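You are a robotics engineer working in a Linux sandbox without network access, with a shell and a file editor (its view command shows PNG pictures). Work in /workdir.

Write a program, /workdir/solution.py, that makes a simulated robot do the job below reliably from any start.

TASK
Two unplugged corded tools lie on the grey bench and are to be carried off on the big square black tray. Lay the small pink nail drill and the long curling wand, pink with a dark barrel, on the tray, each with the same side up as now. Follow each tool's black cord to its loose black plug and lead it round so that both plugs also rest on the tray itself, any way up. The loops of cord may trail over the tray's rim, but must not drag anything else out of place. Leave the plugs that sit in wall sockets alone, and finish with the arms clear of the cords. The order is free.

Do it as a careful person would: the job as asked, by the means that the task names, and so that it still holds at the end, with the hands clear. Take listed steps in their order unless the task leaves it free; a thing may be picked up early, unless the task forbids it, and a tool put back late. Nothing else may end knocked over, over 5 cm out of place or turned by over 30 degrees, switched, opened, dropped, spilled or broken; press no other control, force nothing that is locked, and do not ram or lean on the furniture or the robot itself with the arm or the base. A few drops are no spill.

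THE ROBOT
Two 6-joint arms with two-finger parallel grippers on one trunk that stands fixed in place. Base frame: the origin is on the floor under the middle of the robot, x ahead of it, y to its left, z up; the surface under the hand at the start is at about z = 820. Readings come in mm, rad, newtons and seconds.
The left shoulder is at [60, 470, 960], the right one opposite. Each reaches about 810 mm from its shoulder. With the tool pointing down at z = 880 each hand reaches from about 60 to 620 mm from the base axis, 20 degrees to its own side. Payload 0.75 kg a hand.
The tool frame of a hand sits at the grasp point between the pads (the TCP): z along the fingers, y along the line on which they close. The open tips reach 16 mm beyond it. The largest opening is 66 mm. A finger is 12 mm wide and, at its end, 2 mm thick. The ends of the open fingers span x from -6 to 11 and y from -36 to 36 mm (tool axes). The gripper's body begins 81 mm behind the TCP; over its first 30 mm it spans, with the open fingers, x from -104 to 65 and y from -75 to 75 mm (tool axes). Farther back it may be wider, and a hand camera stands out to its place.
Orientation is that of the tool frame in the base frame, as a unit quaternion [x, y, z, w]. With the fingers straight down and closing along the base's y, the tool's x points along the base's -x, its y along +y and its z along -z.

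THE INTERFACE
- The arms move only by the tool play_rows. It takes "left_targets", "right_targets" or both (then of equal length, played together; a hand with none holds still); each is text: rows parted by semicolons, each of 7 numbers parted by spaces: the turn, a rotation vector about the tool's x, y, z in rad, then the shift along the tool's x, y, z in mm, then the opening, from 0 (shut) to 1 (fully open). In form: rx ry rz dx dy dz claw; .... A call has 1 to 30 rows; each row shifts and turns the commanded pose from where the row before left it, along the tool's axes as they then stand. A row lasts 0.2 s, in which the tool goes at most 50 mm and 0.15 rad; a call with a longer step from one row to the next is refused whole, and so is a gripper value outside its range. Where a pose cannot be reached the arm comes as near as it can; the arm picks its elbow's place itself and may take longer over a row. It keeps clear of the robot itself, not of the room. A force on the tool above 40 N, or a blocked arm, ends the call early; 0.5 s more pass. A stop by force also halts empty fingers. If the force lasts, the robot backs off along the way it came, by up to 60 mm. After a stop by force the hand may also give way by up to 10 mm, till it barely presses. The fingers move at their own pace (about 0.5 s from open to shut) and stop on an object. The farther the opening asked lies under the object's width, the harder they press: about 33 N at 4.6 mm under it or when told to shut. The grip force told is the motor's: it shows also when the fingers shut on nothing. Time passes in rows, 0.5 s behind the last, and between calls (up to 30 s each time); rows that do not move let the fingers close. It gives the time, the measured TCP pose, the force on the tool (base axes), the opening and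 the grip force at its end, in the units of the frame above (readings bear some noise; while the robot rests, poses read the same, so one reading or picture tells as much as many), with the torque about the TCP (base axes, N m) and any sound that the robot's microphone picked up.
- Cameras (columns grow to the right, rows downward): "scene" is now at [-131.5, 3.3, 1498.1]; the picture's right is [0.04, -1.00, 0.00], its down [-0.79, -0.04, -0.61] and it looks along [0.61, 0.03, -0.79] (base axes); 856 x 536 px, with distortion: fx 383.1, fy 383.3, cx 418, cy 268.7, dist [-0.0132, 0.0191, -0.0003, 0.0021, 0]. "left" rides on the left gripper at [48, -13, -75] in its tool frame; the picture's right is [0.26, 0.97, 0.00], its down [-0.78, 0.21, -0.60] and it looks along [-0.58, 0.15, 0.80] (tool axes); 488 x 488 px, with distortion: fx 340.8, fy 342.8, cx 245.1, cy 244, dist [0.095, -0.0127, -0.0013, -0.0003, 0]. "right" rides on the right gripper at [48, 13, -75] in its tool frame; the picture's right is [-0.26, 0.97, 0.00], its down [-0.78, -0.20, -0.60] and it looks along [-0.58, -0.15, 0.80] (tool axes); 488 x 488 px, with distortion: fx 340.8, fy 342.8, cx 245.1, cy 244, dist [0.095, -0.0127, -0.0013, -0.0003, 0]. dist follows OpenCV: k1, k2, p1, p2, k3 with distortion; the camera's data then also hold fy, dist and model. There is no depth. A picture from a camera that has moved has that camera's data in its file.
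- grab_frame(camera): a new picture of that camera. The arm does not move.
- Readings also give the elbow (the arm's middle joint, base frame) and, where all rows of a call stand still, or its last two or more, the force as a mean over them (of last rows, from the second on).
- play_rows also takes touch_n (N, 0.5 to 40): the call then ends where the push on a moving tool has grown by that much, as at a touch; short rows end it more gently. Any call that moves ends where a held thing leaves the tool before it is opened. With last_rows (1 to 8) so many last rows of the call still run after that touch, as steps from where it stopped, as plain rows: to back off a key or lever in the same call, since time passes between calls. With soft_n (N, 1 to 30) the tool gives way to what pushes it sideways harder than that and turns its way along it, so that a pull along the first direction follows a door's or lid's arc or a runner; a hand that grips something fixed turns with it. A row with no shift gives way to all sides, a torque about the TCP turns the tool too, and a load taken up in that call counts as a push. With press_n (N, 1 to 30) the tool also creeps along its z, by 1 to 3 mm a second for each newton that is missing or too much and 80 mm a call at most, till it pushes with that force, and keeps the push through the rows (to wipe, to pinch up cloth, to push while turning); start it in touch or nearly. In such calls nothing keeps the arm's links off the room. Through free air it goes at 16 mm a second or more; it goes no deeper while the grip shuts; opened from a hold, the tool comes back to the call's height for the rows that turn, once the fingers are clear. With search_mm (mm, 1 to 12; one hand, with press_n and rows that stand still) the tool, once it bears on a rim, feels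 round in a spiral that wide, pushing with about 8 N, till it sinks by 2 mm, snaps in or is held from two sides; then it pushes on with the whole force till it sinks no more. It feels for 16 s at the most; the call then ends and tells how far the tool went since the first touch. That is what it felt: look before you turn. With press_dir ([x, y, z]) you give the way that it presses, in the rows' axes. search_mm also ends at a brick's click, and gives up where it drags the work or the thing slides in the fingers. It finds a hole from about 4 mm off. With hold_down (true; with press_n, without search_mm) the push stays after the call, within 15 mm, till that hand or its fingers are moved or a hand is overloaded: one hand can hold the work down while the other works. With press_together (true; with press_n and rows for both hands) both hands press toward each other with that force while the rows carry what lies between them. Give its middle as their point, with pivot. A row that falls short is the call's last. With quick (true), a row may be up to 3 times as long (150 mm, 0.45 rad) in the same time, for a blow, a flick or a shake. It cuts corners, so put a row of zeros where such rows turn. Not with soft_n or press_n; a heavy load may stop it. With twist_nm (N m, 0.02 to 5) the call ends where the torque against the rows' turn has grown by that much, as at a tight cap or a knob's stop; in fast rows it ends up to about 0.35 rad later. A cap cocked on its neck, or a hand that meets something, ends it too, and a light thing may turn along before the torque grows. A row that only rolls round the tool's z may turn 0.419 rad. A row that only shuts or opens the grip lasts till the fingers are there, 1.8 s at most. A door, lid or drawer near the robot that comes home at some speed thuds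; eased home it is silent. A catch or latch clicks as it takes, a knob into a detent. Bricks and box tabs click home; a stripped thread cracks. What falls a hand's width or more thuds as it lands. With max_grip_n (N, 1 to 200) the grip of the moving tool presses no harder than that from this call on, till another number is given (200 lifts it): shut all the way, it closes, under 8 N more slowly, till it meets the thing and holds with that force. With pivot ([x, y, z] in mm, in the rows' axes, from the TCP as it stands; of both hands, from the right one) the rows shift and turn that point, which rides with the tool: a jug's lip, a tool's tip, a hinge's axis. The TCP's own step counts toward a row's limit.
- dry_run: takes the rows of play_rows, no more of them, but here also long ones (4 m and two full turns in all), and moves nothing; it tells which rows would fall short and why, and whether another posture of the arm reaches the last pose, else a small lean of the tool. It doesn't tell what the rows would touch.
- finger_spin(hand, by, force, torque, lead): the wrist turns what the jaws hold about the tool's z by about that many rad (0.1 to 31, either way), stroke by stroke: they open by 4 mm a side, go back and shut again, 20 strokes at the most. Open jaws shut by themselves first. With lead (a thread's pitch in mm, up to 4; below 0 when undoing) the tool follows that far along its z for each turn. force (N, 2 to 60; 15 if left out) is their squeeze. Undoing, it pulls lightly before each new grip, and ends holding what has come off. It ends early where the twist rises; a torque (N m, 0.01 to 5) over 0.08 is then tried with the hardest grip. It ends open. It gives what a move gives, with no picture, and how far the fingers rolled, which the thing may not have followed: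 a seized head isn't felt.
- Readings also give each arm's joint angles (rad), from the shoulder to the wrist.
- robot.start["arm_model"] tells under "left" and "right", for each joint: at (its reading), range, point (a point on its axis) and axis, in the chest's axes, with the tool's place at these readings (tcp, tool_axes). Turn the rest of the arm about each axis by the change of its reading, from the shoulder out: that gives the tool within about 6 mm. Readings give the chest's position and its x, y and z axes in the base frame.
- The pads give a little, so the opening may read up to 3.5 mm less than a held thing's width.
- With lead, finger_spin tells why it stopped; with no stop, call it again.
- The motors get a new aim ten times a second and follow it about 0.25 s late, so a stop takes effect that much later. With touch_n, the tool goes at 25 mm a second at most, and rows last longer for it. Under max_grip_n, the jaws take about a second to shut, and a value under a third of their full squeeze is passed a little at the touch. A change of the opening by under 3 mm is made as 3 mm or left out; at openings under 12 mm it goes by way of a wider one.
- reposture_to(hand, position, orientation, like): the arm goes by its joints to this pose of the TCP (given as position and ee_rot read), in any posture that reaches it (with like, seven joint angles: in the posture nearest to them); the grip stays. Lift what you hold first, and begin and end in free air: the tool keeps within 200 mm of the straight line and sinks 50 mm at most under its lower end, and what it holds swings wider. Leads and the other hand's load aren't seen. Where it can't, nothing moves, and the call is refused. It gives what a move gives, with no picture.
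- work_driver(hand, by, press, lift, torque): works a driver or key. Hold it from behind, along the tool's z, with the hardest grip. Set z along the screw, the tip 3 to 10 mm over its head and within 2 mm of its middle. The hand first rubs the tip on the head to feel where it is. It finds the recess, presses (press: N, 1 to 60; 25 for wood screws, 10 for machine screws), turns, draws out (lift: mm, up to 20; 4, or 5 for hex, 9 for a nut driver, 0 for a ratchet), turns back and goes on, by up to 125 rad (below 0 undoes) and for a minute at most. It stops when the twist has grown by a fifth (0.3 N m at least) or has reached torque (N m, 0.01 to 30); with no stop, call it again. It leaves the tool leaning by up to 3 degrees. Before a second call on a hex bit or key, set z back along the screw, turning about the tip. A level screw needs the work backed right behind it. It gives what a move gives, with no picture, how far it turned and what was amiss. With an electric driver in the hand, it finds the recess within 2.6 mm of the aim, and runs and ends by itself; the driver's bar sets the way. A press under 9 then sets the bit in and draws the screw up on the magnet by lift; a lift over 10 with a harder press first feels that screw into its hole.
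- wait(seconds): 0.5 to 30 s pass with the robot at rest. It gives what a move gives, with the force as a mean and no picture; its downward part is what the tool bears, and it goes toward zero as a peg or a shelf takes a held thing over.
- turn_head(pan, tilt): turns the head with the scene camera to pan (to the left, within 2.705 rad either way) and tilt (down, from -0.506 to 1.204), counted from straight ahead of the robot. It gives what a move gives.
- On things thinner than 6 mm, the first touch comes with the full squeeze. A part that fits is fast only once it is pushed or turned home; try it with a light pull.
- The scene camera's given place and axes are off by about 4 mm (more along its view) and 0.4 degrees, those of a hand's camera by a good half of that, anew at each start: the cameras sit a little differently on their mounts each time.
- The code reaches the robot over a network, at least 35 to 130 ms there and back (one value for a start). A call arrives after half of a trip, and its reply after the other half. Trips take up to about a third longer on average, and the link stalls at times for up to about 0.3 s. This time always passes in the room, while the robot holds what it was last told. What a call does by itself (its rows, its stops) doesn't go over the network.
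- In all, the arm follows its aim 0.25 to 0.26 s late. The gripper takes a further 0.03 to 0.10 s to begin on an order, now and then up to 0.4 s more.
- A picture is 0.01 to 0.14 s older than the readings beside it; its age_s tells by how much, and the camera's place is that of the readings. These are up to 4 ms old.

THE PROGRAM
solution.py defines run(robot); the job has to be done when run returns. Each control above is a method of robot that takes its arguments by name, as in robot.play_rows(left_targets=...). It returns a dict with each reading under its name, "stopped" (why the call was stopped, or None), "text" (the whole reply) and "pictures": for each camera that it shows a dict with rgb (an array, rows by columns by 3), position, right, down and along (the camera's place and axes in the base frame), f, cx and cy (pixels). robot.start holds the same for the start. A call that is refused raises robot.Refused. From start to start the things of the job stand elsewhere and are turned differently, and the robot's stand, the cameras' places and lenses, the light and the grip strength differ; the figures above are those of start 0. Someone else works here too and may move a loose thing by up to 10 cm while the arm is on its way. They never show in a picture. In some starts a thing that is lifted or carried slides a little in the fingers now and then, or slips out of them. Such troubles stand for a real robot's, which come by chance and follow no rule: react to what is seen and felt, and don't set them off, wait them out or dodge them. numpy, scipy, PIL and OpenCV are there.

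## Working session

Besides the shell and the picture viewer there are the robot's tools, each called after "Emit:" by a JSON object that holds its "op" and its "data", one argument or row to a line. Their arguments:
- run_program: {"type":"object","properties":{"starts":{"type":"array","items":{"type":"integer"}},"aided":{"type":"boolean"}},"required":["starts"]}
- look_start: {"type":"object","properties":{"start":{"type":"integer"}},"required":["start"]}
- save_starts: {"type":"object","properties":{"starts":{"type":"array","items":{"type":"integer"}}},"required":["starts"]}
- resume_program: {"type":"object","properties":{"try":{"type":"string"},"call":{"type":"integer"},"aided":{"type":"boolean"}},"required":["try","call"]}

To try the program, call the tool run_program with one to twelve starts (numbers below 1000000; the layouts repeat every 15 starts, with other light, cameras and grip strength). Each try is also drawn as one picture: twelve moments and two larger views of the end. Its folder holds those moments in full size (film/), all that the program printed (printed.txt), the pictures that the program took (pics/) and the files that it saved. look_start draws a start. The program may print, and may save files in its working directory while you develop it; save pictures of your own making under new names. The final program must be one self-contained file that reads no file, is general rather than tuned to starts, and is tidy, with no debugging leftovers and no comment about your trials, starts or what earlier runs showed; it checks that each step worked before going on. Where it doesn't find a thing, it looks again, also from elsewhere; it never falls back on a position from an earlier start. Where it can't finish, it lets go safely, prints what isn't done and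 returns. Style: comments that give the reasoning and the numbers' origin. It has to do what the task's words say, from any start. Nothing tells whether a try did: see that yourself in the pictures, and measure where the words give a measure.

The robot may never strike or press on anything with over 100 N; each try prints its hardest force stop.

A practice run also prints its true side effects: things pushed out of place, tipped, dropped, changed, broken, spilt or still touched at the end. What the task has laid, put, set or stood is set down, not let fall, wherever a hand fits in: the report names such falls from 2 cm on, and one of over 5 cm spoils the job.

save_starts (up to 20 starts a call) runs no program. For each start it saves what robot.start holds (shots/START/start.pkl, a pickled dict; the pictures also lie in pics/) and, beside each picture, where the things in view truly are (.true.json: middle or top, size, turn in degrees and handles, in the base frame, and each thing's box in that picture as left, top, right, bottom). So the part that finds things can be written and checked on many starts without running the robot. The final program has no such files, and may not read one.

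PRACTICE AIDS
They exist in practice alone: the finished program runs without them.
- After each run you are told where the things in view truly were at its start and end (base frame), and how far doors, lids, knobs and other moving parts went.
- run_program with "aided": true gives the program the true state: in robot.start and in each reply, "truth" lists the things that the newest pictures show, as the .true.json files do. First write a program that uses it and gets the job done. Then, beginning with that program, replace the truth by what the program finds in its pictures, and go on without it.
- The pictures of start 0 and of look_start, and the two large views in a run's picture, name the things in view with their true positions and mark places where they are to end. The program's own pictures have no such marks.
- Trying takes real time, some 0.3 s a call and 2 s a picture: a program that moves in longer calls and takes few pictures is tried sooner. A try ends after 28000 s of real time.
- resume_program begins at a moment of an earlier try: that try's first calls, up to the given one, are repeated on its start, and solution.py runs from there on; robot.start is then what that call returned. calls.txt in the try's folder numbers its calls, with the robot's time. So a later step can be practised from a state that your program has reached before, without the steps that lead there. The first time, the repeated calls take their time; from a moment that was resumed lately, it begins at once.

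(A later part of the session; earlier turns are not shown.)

View /workdir/view/m0.png

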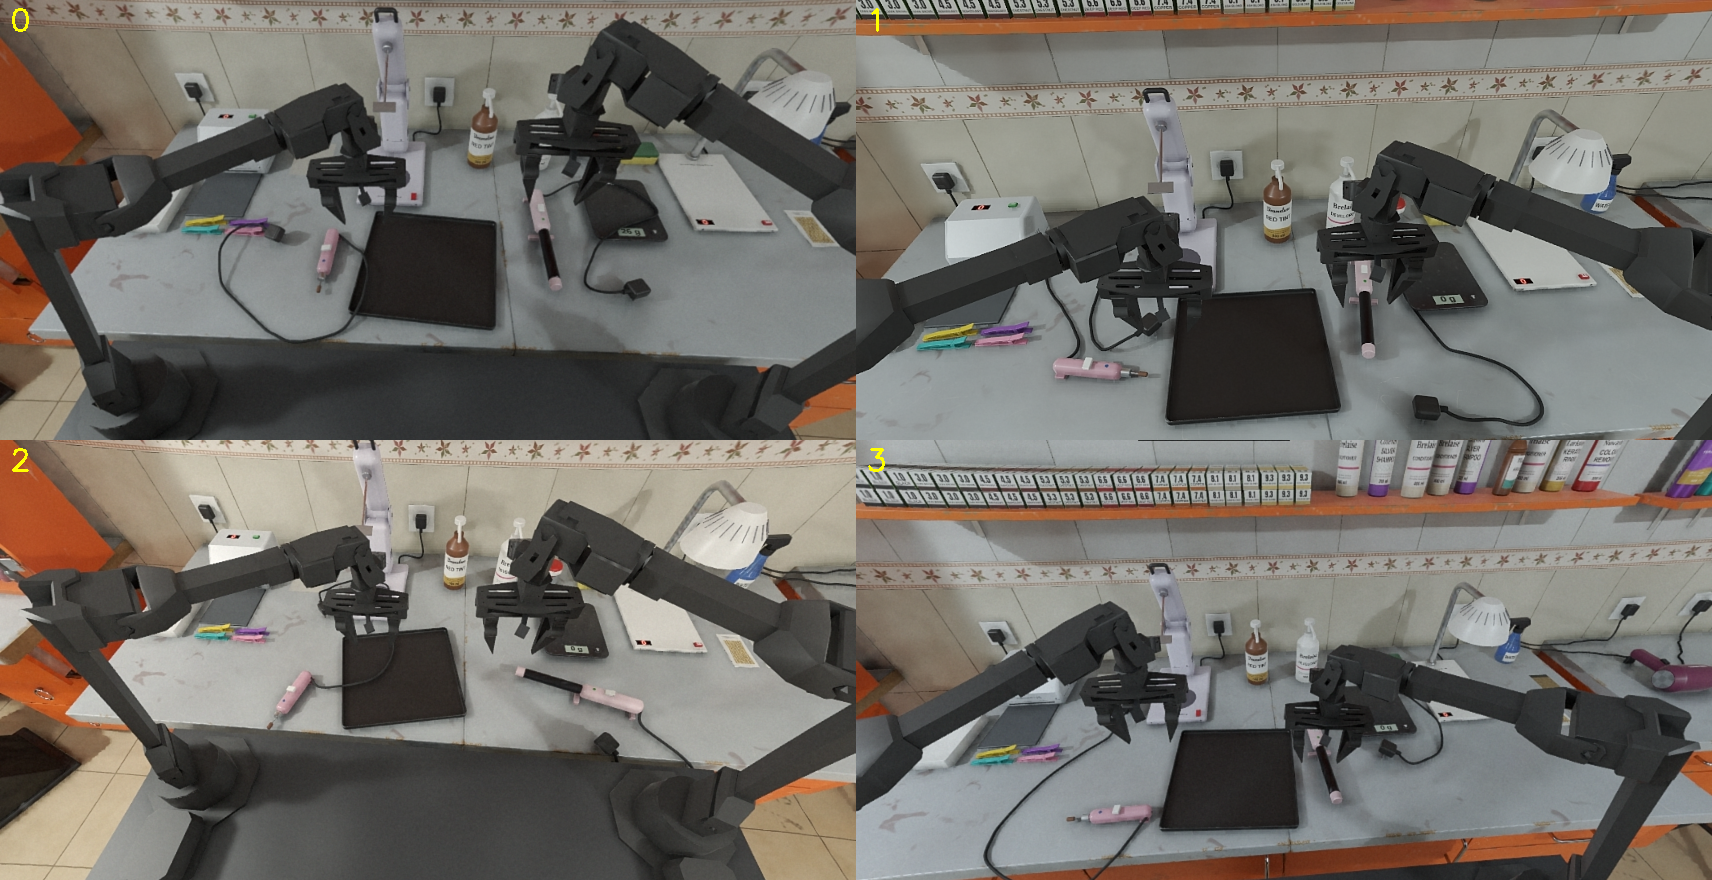

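View /workdir/view/m1.png

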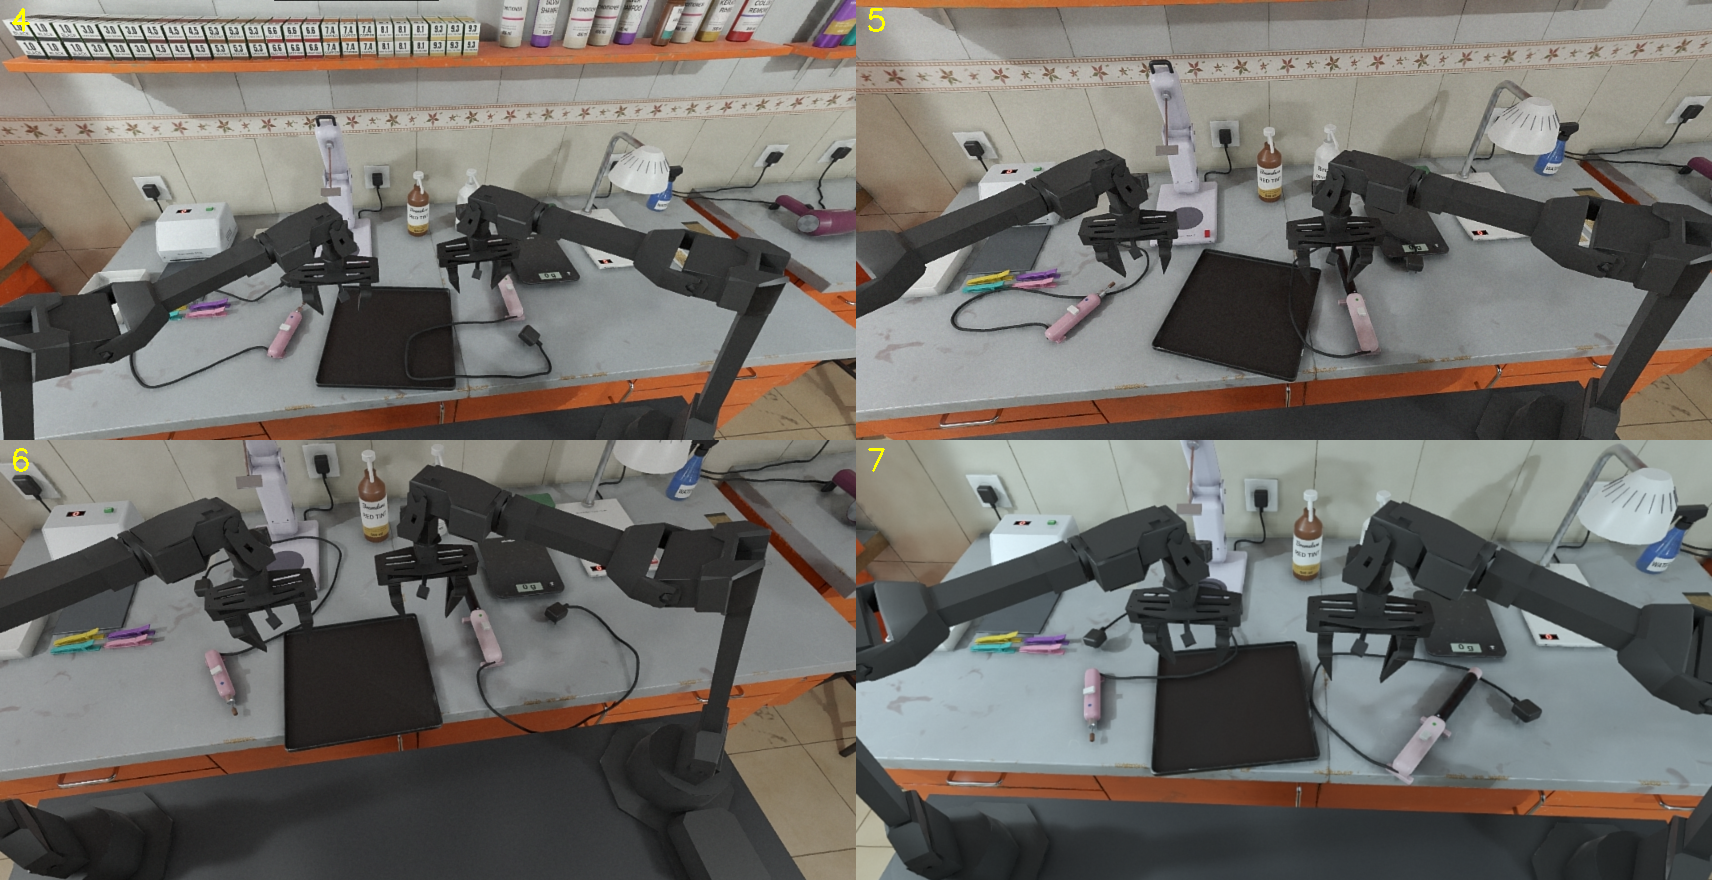

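View /workdir/view/m2.png

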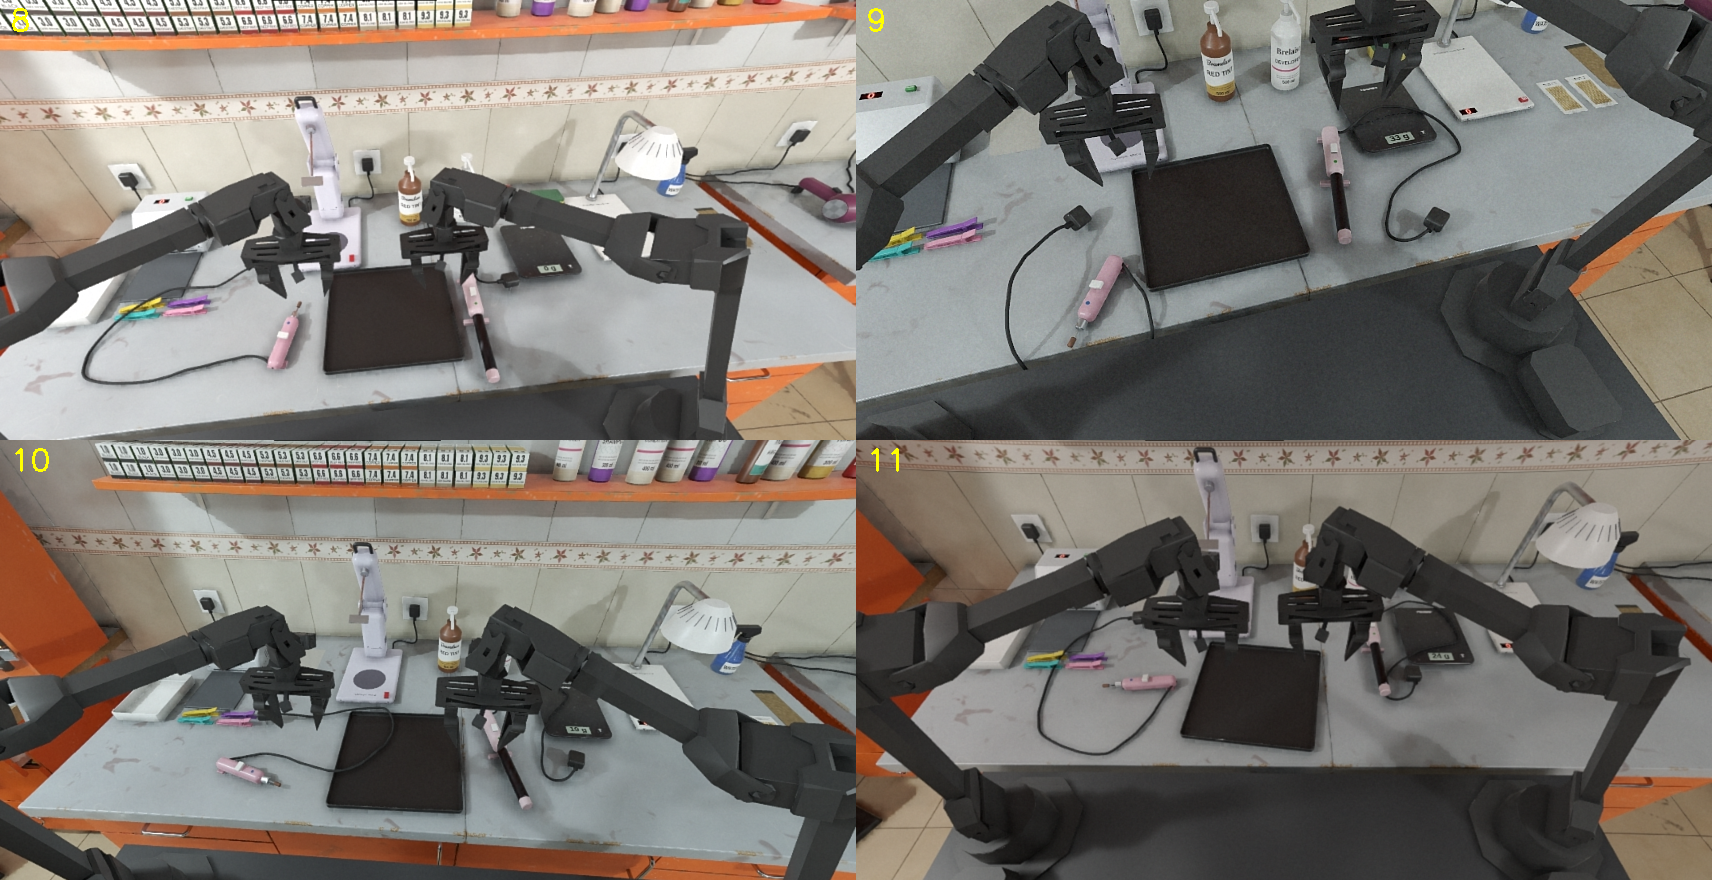

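View /workdir/view/m3.png

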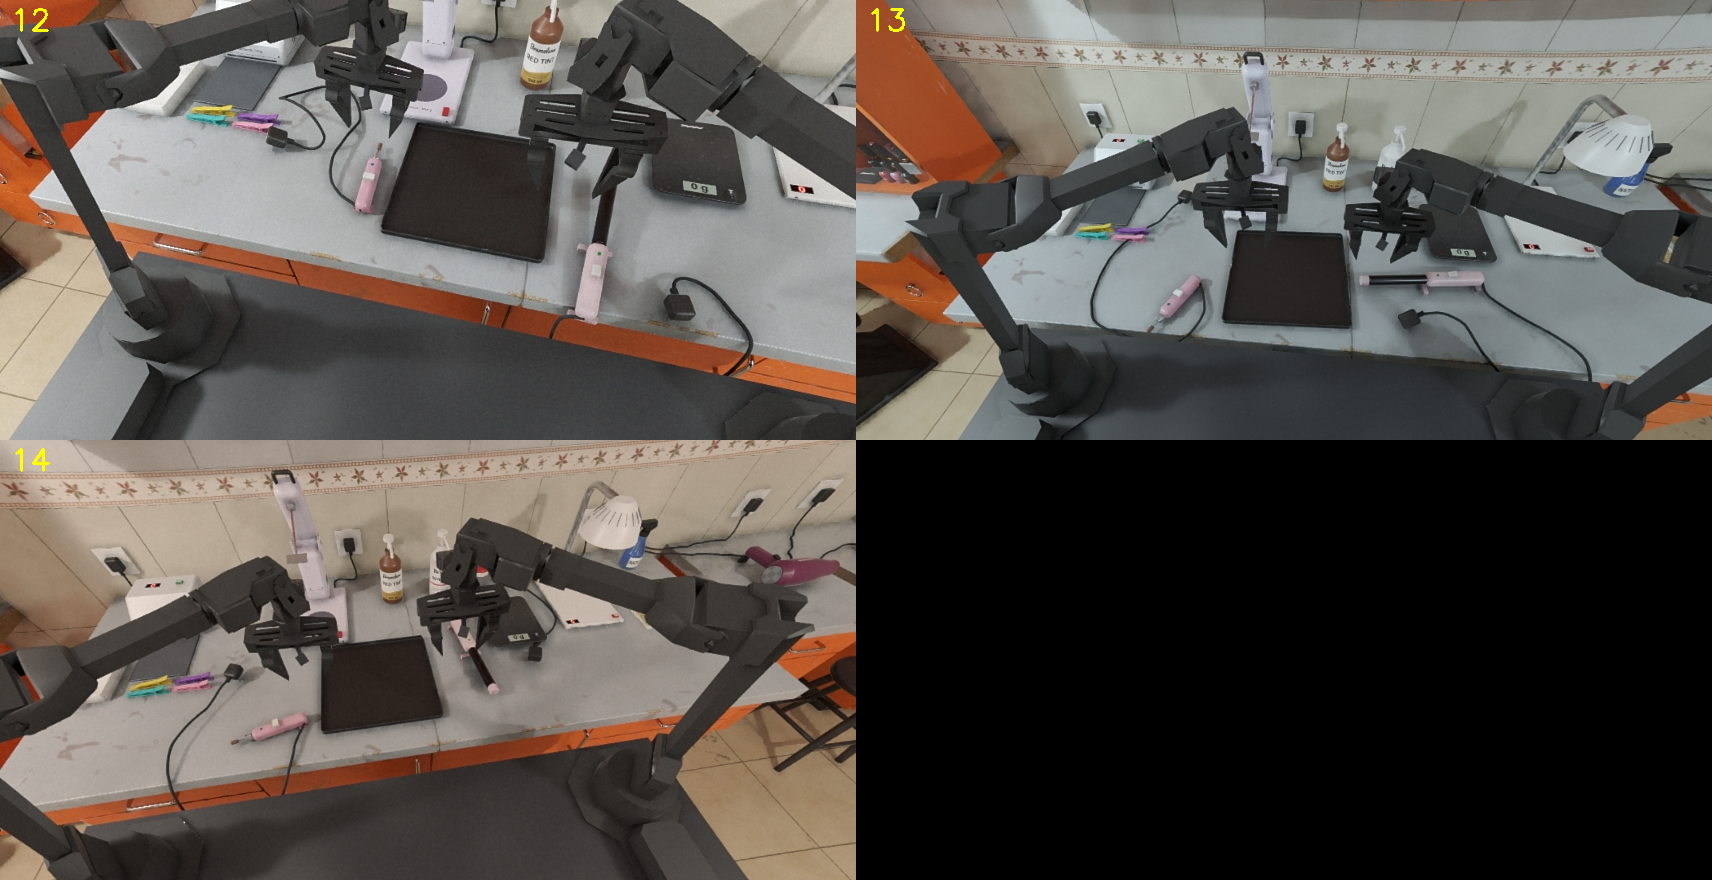

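```bash
cd /workdir; cat > dev/camerr.py <<'E'
import pickle,cv2,numpy as np,json
from scipy.spatial.transform import Rotation as Rot
from scipy.optimize import least_squares
def proj(p,P,R,c):
    q=(P-c)@R
    x,y=q[:,0]/q[:,2],q[:,1]/q[:,2]
    k1,k2,p1,p2,k3=p['dist'];r2=x*x+y*y;g=1+k1*r2+k2*r2*r2
    return np.c_[p['f']*(x*g+2*p1*x*y+p2*(r2+2*x*x))+p['cx'],p['fy']*(y*g+p1*(r2+2*y*y)+2*p2*x*y)+p['cy']]
S=np.array([[a,b,c] for a in(-.5,.5) for b in(-.5,.5) for c in(-.5,.5)])
for s in range(15):
    d=pickle.load(open(f'shots/{s}/start.pkl','rb'))
    for cam in ('scene','left','right'):
        p=d['pictures'][cam];H,W=p['rgb'].shape[:2]
        R=np.c_[p['right'],p['down'],p['along']]
        t=[x for x in json.load(open(f'shots/{s}/pics/000_{cam}.true.json'))['things'] if 'size' in x and x['tilt']<3]
        def res(x):
            out=[]
            for th in t:
                P=(S*th['size'])@Rot.from_euler('z',th['yaw'],degrees=True).as_matrix().T+th['centre']
                uv=proj(p,P,Rot.from_rotvec(np.radians(x[:3])).as_matrix()@R,p['position']+x[3:])
                b=np.r_[uv.min(0),uv.max(0)];B=np.array(th['box'])
                ok=(B>1)&(B<np.array([W,H,W,H])-2)
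                out+=list((b-B)[ok])
            return np.r_[out,x[:3]/5,x[3:]/10]
        r=least_squares(res,np.zeros(6),loss='soft_l1')
        extra=''
        if cam!='scene':
            T=np.array(d[cam+'_position']);extra=(Rot.from_rotvec(np.radians(r.x[:3])).as_matrix()@(T-p['position'])+p['position']+r.x[3:]-T).round(1)
        print(s,cam,len(r.fun)-6,r.x.round(1),'rms',np.sqrt(np.mean(r.fun**2)).round(1),'tcp',extra)
E
python3 dev/camerr.py
cat > solution.py <<'E'
import numpy as np, time, pickle
def run(robot):
    t=time.time()
    def show(n,r):
        print('==',n,round(time.time()-t,1)); print(r['text']); print([k for k in r], list(r.get('pictures',{})))
    show('zero',robot.play_rows(left_targets='0 0 0 0 0 0 1'))
    show('zero',robot.play_rows(left_targets='0 0 0 0 0 0 1'))
    show('dry',robot.dry_run(left_targets='0 0 0 0 0 0 1;0 0 0 -500 0 0 1'))
    show('up',robot.play_rows(left_targets='0 0 0 0 0 -30 1;0 0 0 0 0 -30 1'))
    show('zero',robot.play_rows(left_targets='0 0 0 0 0 0 1'))
    show('down',robot.play_rows(left_targets='0 0 0 0 0 30 1;0 0 0 0 0 30 1'))
    show('rep',robot.reposture_to(hand='left',position=[340,470,1120],orientation=[0,1,0,0]))
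    show('rep',robot.reposture_to(hand='right',position=[340,-470,1120],orientation=[0,1,0,0]))
    show('head',robot.turn_head(pan=0,tilt=0.88))
    show('grab',robot.grab_frame(camera='scene'))
E
```

```text
0 scene 24 [ -0.   -0.3  -0.7 -14.7   2.2   4.1] rms 2.9 tcp 
Traceback (most recent call last):
  File "/workdir/dev/camerr.py", line 25, in <module>
    r=least_squares(res,np.zeros(6),loss='soft_l1')
    return func(*args, **kwargs)
    vector_fun = VectorFunction(
        fun_wrapped,
    ...<6 lines>...
        workers=workers
    )
    self._update_fun()
    ~~~~~~~~~~~~~~~~^^
    self.f = self.fun_wrapped(xp_copy(self.x))
             ~~~~~~~~~~~~~~~~^^^^^^^^^^^^^^^^^
    return np.atleast_1d(self.fun(x))
                         ~~~~~~~~^^^
    return self.f(x, *self.args, **self.kwargs)
           ~~~~~~^^^^^^^^^^^^^^^^^^^^^^^^^^^^^^
  File "/workdir/dev/camerr.py", line 21, in res
    b=np.r_[uv.min(0),uv.max(0)];B=np.array(th['box'])
                                            ~~^^^^^^^
KeyError: 'box'
```

Emit:
{"op": "run_program", "data": {
  "starts": [0],
  "aided": true
}}

```text
start 0: the program ran to its end; ended at 9 s after 10 calls; force stops 0; side effects: none; picture: runs/002_start0/film.png
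truly, at the start (base frame, mm): nail drill middle [411.0, 229.0, 834.0], turned 179.0 degrees; serving tray middle [397.0, -1.0, 827.0], turned -95.0 degrees; curling wand middle [479.0, -266.0, 841.0], turned -89.0 degrees; curling wand plug middle [330.0, -431.0, 841.0], turned -161.0 degrees; nail drill plug middle [457.0, 355.0, 843.0], turned 157.0 degrees; nail drill switch middle [415.0, 230.0, 851.0], turned to -12.0 degrees (shut -12.0, open 12.0); nail drill bit middle [314.0, 230.0, 834.0], turned to -0.0 degrees (shut 0.0, open 360.0); nail drill cord middle [334.0, 294.0, 834.0]; colour mixer paddle middle [662.0, 105.0, 1083.0], turned to 0.0 degrees (shut 0.0, open 360.0); colour mixer switch middle [604.0, 43.0, 841.0], turned to -12.0 degrees (shut -12.0, open 12.0); curling wand switch middle [548.0, -265.0, 865.0], turned to -12.0 degrees (shut -12.0, open 12.0); sectioning clip lever middle [480.0, 447.0, 832.0], turned to -0.0 degrees (shut 0.0, open 30.0); sectioning clip middle [480.0, 447.0, 821.0], turned -93.0 degrees; sectioning clip lever middle [508.0, 445.0, 832.0], turned to -0.0 degrees (shut 0.0, open 30.0); sectioning clip middle [508.0, 445.0, 821.0], turned -91.0 degrees; curling wand cord middle [546.0, -421.0, 839.0]
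truly, at the end (base frame, mm): nail drill middle [411.0, 229.0, 834.0], turned 179.0 degrees; serving tray middle [397.0, -1.0, 827.0], turned -95.0 degrees; curling wand middle [479.0, -266.0, 841.0], turned -89.0 degrees; curling wand plug middle [330.0, -431.0, 841.0], turned -161.0 degrees; nail drill plug middle [457.0, 355.0, 843.0], turned 157.0 degrees; sectioning clip lever middle [480.0, 447.0, 832.0], turned to -0.0 degrees (shut 0.0, open 30.0); sectioning clip middle [480.0, 447.0, 821.0], turned -93.0 degrees; colour scale tare button middle [504.0, -530.0, 839.0], slid to -0.0 (shut 0.0, open 2.0); sectioning clip lever middle [480.0, 555.0, 832.0], turned to -0.0 degrees (shut 0.0, open 30.0); sectioning clip lever middle [508.0, 445.0, 832.0], turned to -0.0 degrees (shut 0.0, open 30.0); nail drill cord middle [334.0, 294.0, 834.0]; sectioning clip middle [480.0, 555.0, 821.0], turned -92.0 degrees; sectioning clip middle [508.0, 445.0, 821.0], turned -91.0 degrees; sectioning clip lever middle [508.0, 555.0, 832.0], turned to -0.0 degrees (shut 0.0, open 30.0); curling wand cord middle [546.0, -421.0, 839.0]; sectioning clip middle [508.0, 555.0, 821.0], turned -85.0 degrees
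truly, parts that move: nail drill switch turns from -12 (shut) to 12 (open) degrees: -12 at the start, -12 to -12 on the way, -12 at the end; nail drill bit turns from 0 (shut) to 360 (open) degrees: -0 at the start, -0 to -0 on the way, -0 at the end; colour mixer paddle turns from 0 (shut) to 360 (open) degrees: 0 at the start, 0 to 0 on the way, 0 at the end; colour mixer switch turns from -12 (shut) to 12 (open) degrees: -12 at the start, -12 to -12 on the way, -12 at the end; curling wand switch turns from -12 (shut) to 12 (open) degrees: -12 at the start, -12 to -12 on the way, -12 at the end; sectioning clip lever turns from 0 (shut) to 30 (open) degrees: -0 at the start, -0 to -0 on the way, -0 at the end; sectioning clip lever turns from 0 (shut) to 30 (open) degrees: -0 at the start, -0 to -0 on the way, -0 at the end; sectioning clip lever turns from 0 (shut) to 30 (open) degrees: -0 at the start, -0 to -0 on the way, -0 at the end
right_force', 'right_torque', 'right_grip_width', 'right_gripper_force', 'right_joint angles', 'right_elbow', 'chest position', 'chest axes', 'head pan, tilt', 'truth', 'pictures'] []
== rep 9.7
time_s: 8.0
left_position: [344.9, 468.7, 1114.0]
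left_ee_rot: [-0.001, 1.0, 0.0, -0.01]
left_force: [13.1, -0.6, 7.3]
left_torque: [-0.12, -0.41, 0.03]
left_grip_width: 65.9
left_gripper_force: 0.1
left_joint angles: [0.005, -0.22, 0.0, 1.63, 0.0, 1.751, 0.005]
left_elbow: [53.0, 469.8, 1266.2]
right_position: [343.5, -468.3, 1113.0]
right_ee_rot: [0.0, 1.0, 0.0, -0.015]
right_force: [13.6, 1.5, 8.3]
right_torque: [0.06, 0.42, -0.02]
right_grip_width: 65.9
right_gripper_force: 0.2
right_joint angles: [0.005, -0.218, 0.0, 1.632, 0.0, 1.759, 0.005]
right_elbow: [53.0, -469.9, 1265.9]
chest position: [-0.1, 0.1, 960.1]
chest axes: [[1.0, 0.0, 0.0], [0.0, 1.0, 0.0], [0.0, 0.0, 1.0]]
head pan, tilt: [0.044, 0.913]
['stopped', 'text', 'time_s', 'left_position', 'left_ee_rot', 'left_force', 'left_torque', 'left_grip_width', 'left_gripper_force', 'left_joint angles', 'left_elbow', 'right_position', 'right_ee_rot', 'right_force', 'right_torque', 'right_grip_width', 'right_gripper_force', 'right_joint angles', 'right_elbow', 'chest position', 'chest axes', 'head pan, tilt', 'truth', 'pictures'] []
== head 10.9
time_s: 9.1
left_position: [344.8, 468.7, 1114.0]
left_ee_rot: [-0.001, 1.0, 0.0, -0.01]
left_force: [14.1, -0.6, 6.9]
left_torque: [-0.16, -0.43, -0.03]
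left_grip_width: 65.9
left_gripper_force: 0.1
left_joint angles: [0.005, -0.22, 0.0, 1.63, 0.0, 1.751, 0.005]
left_elbow: [53.0, 469.8, 1266.2]
right_position: [343.4, -468.8, 1112.8]
right_ee_rot: [0.001, 1.0, 0.0, -0.016]
right_force: [12.8, 0.4, 9.0]
right_torque: [0.04, 0.41, 0.0]
right_grip_width: 65.9
right_gripper_force: 0.1
right_joint angles: [0.003, -0.218, 0.0, 1.634, 0.0, 1.758, 0.005]
right_elbow: [53.0, -469.9, 1265.9]
chest position: [-0.1, 0.1, 960.1]
chest axes: [[1.0, 0.0, 0.0], [0.0, 1.0, 0.0], [0.0, 0.0, 1.0]]
head pan, tilt: [-0.002, 0.88]
['stopped', 'text', 'time_s', 'left_position', 'left_ee_rot', 'left_force', 'left_torque', 'left_grip_width', 'left_gripper_force', 'left_joint angles', 'left_elbow', 'right_position', 'right_ee_rot', 'right_force', 'right_torque', 'right_grip_width', 'right_gripper_force', 'right_joint angles', 'right_elbow', 'chest position', 'chest axes', 'head pan, tilt', 'truth', 'pictures'] []
== grab 11.7
taken
['stopped', 'text', 'taken', 'truth', 'pictures'] ['scene']
```

```bash
cd /workdir; ls -R runs/002_start0; cat runs/002_start0/calls.txt; grep -v "^right\|^chest\|^\['\|^head\|elbow" runs/002_start0/printed.txt; sed -i "s/if 'size' in x and/if 'size' in x and 'box' in x and/" dev/camerr.py; python3 dev/camerr.py
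```

```text
runs/002_start0:
calls.txt
film
film.png
pics
printed.txt
solution.py

runs/002_start0/film:
00_0s.png
01_0s.png
02_6s.png
03_6s.png
04_6s.png
05_6s.png
06_9s.png
07_9s.png
08_9s.png
09_9s.png
10_9s.png
11_9s.png

runs/002_start0/pics:
000_left.json
000_left.png
000_right.json
000_right.png
000_scene.json
000_scene.png
011_scene.json
011_scene.png
1 0.9 s play_rows
2 1.7 s play_rows
3 1.8 s dry_run
4 2.7 s play_rows
5 3.5 s play_rows
6 4.5 s play_rows
7 6.2 s reposture_to
8 8.0 s reposture_to
9 9.1 s turn_head
10 9.1 s grab_frame
== zero 1.1
time_s: 0.9
left_position: [334.3, 115.3, 1038.6]
left_ee_rot: [0.0, 1.0, 0.005, -0.006]
left_force: [-3.7, 4.6, -3.6]
left_mean force: [-4.48, 4.87, -4.05]
left_torque: [-0.26, -0.38, 0.01]
left_grip_width: 65.9
left_gripper_force: 0.1
left_joint angles: [0.911, 0.323, 0.0, 1.204, 0.003, 1.63, 0.911]
left joints allow a turn about the tool's z of: [3.84, -2.094]
== zero 2.0
time_s: 1.7
left_position: [334.3, 115.3, 1038.6]
left_ee_rot: [0.0, 1.0, 0.005, -0.006]
left_force: [-4.6, 5.6, -4.9]
left_mean force: [-4.25, 4.93, -4.2]
left_torque: [-0.28, -0.33, 0.01]
left_grip_width: 65.9
left_gripper_force: 0.2
left_joint angles: [0.911, 0.323, 0.0, 1.204, 0.003, 1.63, 0.911]
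left joints allow a turn about the tool's z of: [3.84, -2.094]
== dry 2.2
left hand would fall short: row 2 (row 2: the arm is stretched; short by 373.0 mm and 0.0 rad; no clear posture reaches the last pose from here)
== up 3.3
time_s: 2.7
left_position: [333.7, 117.1, 1100.1]
left_ee_rot: [0.0, 1.0, 0.004, -0.004]
left_force: [-14.0, 18.3, -12.7]
left_torque: [-0.21, -0.28, 0.1]
left_grip_width: 65.9
left_gripper_force: 0.0
left_joint angles: [0.911, 0.353, 0.0, 0.953, 0.003, 1.848, 0.911]
left joints allow a turn about the tool's z of: [3.84, -2.094]
== zero 4.1
time_s: 3.5
left_position: [333.7, 116.8, 1100.9]
left_ee_rot: [0.0, 1.0, 0.004, -0.004]
left_force: [-14.2, 18.4, -14.8]
left_mean force: [-14.17, 18.54, -14.56]
left_torque: [-0.31, -0.36, 0.03]
left_grip_width: 65.9
left_gripper_force: 0.0
left_joint angles: [0.911, 0.354, 0.0, 0.948, 0.003, 1.852, 0.911]
left joints allow a turn about the tool's z of: [3.84, -2.094]
== down 5.2
time_s: 4.5
left_position: [335.3, 114.2, 1030.7]
left_ee_rot: [0.0, 1.0, 0.015, -0.013]
left_force: [14.2, -17.7, 6.0]
left_torque: [0.31, 0.21, 0.0]
left_grip_width: 65.9
left_gripper_force: 0.1
left_joint angles: [0.911, 0.347, 0.0, 1.196, 0.003, 1.639, 0.911]
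left joints allow a turn about the tool's z of: [3.84, -2.094]
== rep 7.3
time_s: 6.2
left_position: [345.3, 468.3, 1113.9]
left_ee_rot: [0.0, 1.0, 0.0, -0.01]
left_force: [14.1, -0.8, 6.5]
left_torque: [-0.13, -0.42, 0.02]
left_grip_width: 65.9
left_gripper_force: 0.1
left_joint angles: [0.005, -0.218, 0.0, 1.63, 0.0, 1.751, 0.005]
== rep 9.7
time_s: 8.0
left_position: [344.9, 468.7, 1114.0]
left_ee_rot: [-0.001, 1.0, 0.0, -0.01]
left_force: [13.1, -0.6, 7.3]
left_torque: [-0.12, -0.41, 0.03]
left_grip_width: 65.9
left_gripper_force: 0.1
left_joint angles: [0.005, -0.22, 0.0, 1.63, 0.0, 1.751, 0.005]
== head 10.9
time_s: 9.1
left_position: [344.8, 468.7, 1114.0]
left_ee_rot: [-0.001, 1.0, 0.0, -0.01]
left_force: [14.1, -0.6, 6.9]
left_torque: [-0.16, -0.43, -0.03]
left_grip_width: 65.9
left_gripper_force: 0.1
left_joint angles: [0.005, -0.22, 0.0, 1.63, 0.0, 1.751, 0.005]
== grab 11.7
taken
0 scene 24 [ -0.   -0.3  -0.7 -14.7   2.2   4.1] rms 2.9 tcp 
0 left 10 [  2.    4.8   3.2  14.  -28.4  46.2] rms 9.8 tcp [  6.6 -23.2  43. ]
0 right 9 [  6.1  -3.5   2.2 -45.  -24.9  14.1] rms 6.0 tcp [-40.2 -15.1  16.4]
1 scene 20 [ -0.1  -0.8  -0.3 -12.4   8.7   4. ] rms 3.9 tcp 
1 left 9 [  6.8  -7.8  -6.8 -49.4 -24.    2.9] rms 5.7 tcp [-38.  -21.9  11.9]
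1 right 6 [ 2.6  5.7  2.9 -0.  -1.2 59. ] rms 3.3 tcp [-7.3  4.6 54.1]
2 scene 12 [ 0.3 -0.   0.1 -7.2 -2.2  2.7] rms 3.0 tcp 
2 left 5 [-21.1  17.5  -7.5  -1.8  -5.6 416.4] rms 17.4 tcp [-27.5 -40.5 407.1]
2 right 5 [  1.3  -0.7   0.1   6.1  -5.5 -13.5] rms 7.8 tcp [  7.1  -3.7 -13.1]
3 scene 16 [  0.2  -0.6   0.8  -8.8 -10.7   5.4] rms 3.6 tcp 
3 left 6 [  3.4   3.9  -2.7  13.6 -19.4  16.8] rms 2.0 tcp [  9.  -17.1  14.5]
3 right 10 [  9.2   3.1  -0.1 -24.7 -21.5  40.9] rms 4.2 tcp [-28.9  -9.2  37.4]
4 scene 16 [ -0.3  -0.7  -0.  -27.5  -1.1   7.4] rms 3.3 tcp 
4 left 6 [  7.1  -1.2  -0.4 -23.2 -52.5  22.5] rms 1.9 tcp [-21.5 -43.7  25.6]
4 right 10 [-3.7 -1.2 -1.1 -7.5 10.8 30.1] rms 8.9 tcp [-6.2  5.  32.1]
5 scene 20 [ -0.7   0.1  -0.5 -11.   14.   10.8] rms 3.9 tcp 
5 left 5 [  -0.   -22.7  -27.  -289.4   42.2   -3.6] rms 10.1 tcp [-264.5   12.6   21.3]
5 right 6 [  5.3   2.2   2.3  -7.9 -36.3  14.9] rms 5.0 tcp [-10.5 -27.4  12.4]
6 scene 24 [-0.4 -0.9  0.4 -7.3  3.2 -0.1] rms 5.4 tcp 
6 left 10 [ -6.1   2.2   2.8 -12.4  14.2  30.3] rms 9.9 tcp [-15.8   8.2  27.5]
6 right 9 [  3.7   0.9   4.5 -15.4 -35.5  14.6] rms 6.3 tcp [-15.9 -26.8  13.3]
7 scene 12 [ -1.1  -1.8  -1.2 -29.3  25.1   0.9] rms 3.0 tcp 
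7 left 5 [   4.   -18.4  -16.3 -250.5  -72.2   -1.4] rms 8.0 tcp [-227.4  -85.1   18.7]
7 right 6 [ -6.4  -4.6  -0.4 -40.6  34.  -30.2] rms 2.9 tcp [-35.   25.6 -24.2]
8 scene 20 [  0.2  -0.   -0.  -11.9   4.9   0.1] rms 2.9 tcp 
8 left 6 [  2.3   2.6  -6.4   0.  -14.5  34.3] rms 1.3 tcp [ -2.3 -16.7  32.5]
8 right 9 [  3.9  12.2   1.    8.1  22.1 131.2] rms 15.0 tcp [ -8.8  28.2 122.1]
9 scene 24 [  0.2  -0.2   0.3 -16.3   0.3  15.1] rms 6.8 tcp 
9 left 8 [-13.9   8.3  -9.6  -0.7  79.9  99.2] rms 12.9 tcp [-12.5  53.3  93.2]
9 right 11 [ 2.1 -1.1  1.  -5.8 -5.  -9.3] rms 9.5 tcp [-4.1 -1.4 -8.7]
10 scene 24 [ 0.  -0.4 -0.  -3.2 -2.4 -1.7] rms 4.0 tcp 
10 left 13 [  2.9  -1.1  -0.1 -22.4 -19.7   4.8] rms 17.5 tcp [-20.9 -16.    6.5]
10 right 11 [  3.    2.1   0.1 -30.1  -2.1  31.9] rms 7.9 tcp [-32.9   2.   29.6]
11 scene 20 [-0.4 -0.2 -0.8 -4.4 12.8  2.2] rms 4.6 tcp 
11 left 10 [  3.6  10.7   0.5  58.2 -66.1 101. ] rms 21.8 tcp [ 43.3 -60.8  94.2]
11 right 6 [  3.6   4.5   1.1 -71.2 -11.8 126.9] rms 4.9 tcp [-77.   -6.  122.8]
12 scene 16 [ 0.2 -0.4 -0.5 -5.6  6.3  0.7] rms 2.6 tcp 
12 left 5 [ 3.6  1.  -7.6  6.3  0.3 18.8] rms 0.8 tcp [ 6.5 -1.3 18.7]
12 right 3 [-2.3  0.5  5.8 -2.5 -1.   1.6] rms 0.4 tcp [-2.   0.8  1.6]
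13 scene 20 [ 0.1  0.4  0.  -6.   3.2  8.2] rms 2.6 tcp 
13 left 9 [-1.6  5.   1.2  3.3 -4.2 32. ] rms 6.9 tcp [-3.7 -5.5 27.8]
13 right 8 [  2.6  13.    2.2  23.8   9.  143.6] rms 9.6 tcp [  6.   14.1 134.3]
14 scene 16 [  0.8  -1.2   0.3 -18.3  -8.6  -6.1] rms 3.2 tcp 
14 left 6 [ 0.9  1.4  2.1 19.8 -0.3 20.9] rms 1.9 tcp [17.4  2.7 19.9]
14 right 10 [  5.2  -3.2   4.8 -29.3 -39.2  27.1] rms 8.3 tcp [-24.7 -28.4  29.3]
```

```bash
cd /workdir; cat > dev/base0.py <<'E'
import numpy as np, time, pickle, cv2
from scipy.spatial.transform import Rotation as Rot
DOWN=np.diag([-1.,1.,-1.])
def rz(a): return Rot.from_rotvec([0,0,a]).as_matrix()
def wrap(a): return (a+np.pi)%(2*np.pi)-np.pi
def unit(v): return np.asarray(v,float)/np.linalg.norm(v)
def tool_rot(yaw,lean=(0,0)):
    # lean: horizontal vector, direction in which the fingers point, length = angle
    return Rot.from_rotvec([lean[1],-lean[0],0]).as_matrix()@rz(yaw)@DOWN
def yaw_lean(R):
    z=R[:,2];h=np.hypot(z[0],z[1])
    lean=z[:2]/max(h,1e-9)*np.arctan2(h,-z[2])
    F=Rot.from_rotvec([-lean[1],lean[0],0]).as_matrix()@R@DOWN
    return np.arctan2(F[1,0],F[0,0]),lean
class Arm:
    def __init__(s,robot,side):
        s.robot,s.side=robot,side
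        s.note(robot.start); s.p,s.R=s.mp.copy(),s.mR.copy(); s.claw=1.
        s.sh=np.array([60,470 if side=='left' else -470,960.])
    def note(s,r):
        s.r=r;s.mp=np.array(r[s.side+'_position']);s.mR=Rot.from_quat(r[s.side+'_ee_rot']).as_matrix()
        s.F=np.array(r[s.side+'_force']);s.w=r[s.side+'_grip_width'];s.q=np.array(r[s.side+'_joint angles'])
        return r
    def heading(s,p): return np.arctan2(p[1]-s.sh[1],p[0]-s.sh[0])
    def rows(s,p,R,step=40,turn=.14):
        y0,l0=yaw_lean(s.R);y1,l1=yaw_lean(R)
        y0=s.heading(s.p)+wrap(y0-s.heading(s.p));y1=s.heading(p)+wrap(y1-s.heading(p))
        n=int(max(1,np.ceil(np.linalg.norm(p-s.p)/step),np.ceil((abs(y1-y0)+np.linalg.norm(l1-l0))/turn)))
        out=[];p0=s.p.copy()
        for k in range(1,n+1):
            t=k/n;pk=p0+t*(p-p0);Rk=tool_rot(y0+t*(y1-y0),l0+t*(l1-l0))
            out.append(' '.join('%.5f'%v for v in [*Rot.from_matrix(s.R.T@Rk).as_rotvec(),*(s.R.T@(pk-s.p)),s.claw]))
            s.p,s.R=pk,Rk
        return out
    def play(s,rows,**k):
        for i in range(0,len(rows),30):
            r=s.note(s.robot.play_rows(**{s.side+'_targets':';'.join(rows[i:i+30])},**k))
            if r['stopped']:
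                print('STOP',s.side,r['stopped']); s.p,s.R=s.mp.copy(),s.mR.copy(); break
        return r
    def move(s,p,R=None,step=40,**k):
        return s.play(s.rows(np.array(p,float),s.R if R is None else R,step),**k)
    def grip(s,c,**k):
        s.claw=c; return s.play(['0 0 0 0 0 0 %.3f'%c]*2,**k)
    def log(s,n):
        print(n,s.side,'t',s.r['time_s'],'cmd',s.p.round(1),'err',(s.mp-s.p).round(1),'rot',np.degrees(Rot.from_matrix(s.mR@s.R.T).as_rotvec()).round(1),'F',s.F,'w',s.w,'q',s.q.round(2))
    def lean_for(s,p,reach=550):
        d=unit(np.r_[(p-s.sh)[:2]])
        for a in np.radians(np.arange(0,60,2.5)):
            if np.linalg.norm(p-200*tool_rot(0,d*a)[:,2]-s.sh)<reach: break
        return d*a
SHOTS=[]
def shot(robot,cam,tag,arm=None):
    r=robot.grab_frame(camera=cam)
    SHOTS.append(dict(tag=tag,cam=cam,pic=r['pictures'][cam],truth=r.get('truth'),arm=None if arm is None else (arm.mp,arm.mR,arm.q,arm.w)))
    pickle.dump(SHOTS,open('shots.pkl','wb'))
    return r
def things(r):
    t=r['truth']
    if isinstance(t,dict): t=t['things']
    return {x['name']:x for x in t}
E
cat dev/base0.py > solution.py; cat >> solution.py <<'E'
def run(robot):
    L,R=Arm(robot,'left'),Arm(robot,'right')
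    robot.turn_head(pan=0,tilt=0.88)
    for a in (L,R): a.move([330,a.sh[1],1120],DOWN); a.log('park')
    r=shot(robot,'scene','park');T=things(r)
    for a,n in((L,'nail drill'),(L,'nail drill plug'),(L,'serving tray'),(R,'curling wand'),(R,'curling wand plug'),(R,'serving tray')):
        c=np.array(T[n]['centre']); h=a.heading(c)
        views=[(0,170,130),(1.2,170,130)] if 'tray' in n else [(0,120,60),(1.5,70,50),(-1.5,70,30)]
        for dy,up,back in views:
            p=c+[0,0,up]-back*np.array([np.cos(h+dy),np.sin(h+dy),0])
            a.move(p,tool_rot(h+dy,a.lean_for(p))); a.log(n)
            shot(robot,a.side,n,a)
        if 'tray' in n: a.move([330,a.sh[1],1120],DOWN)
E
```

```text
(no output)
```

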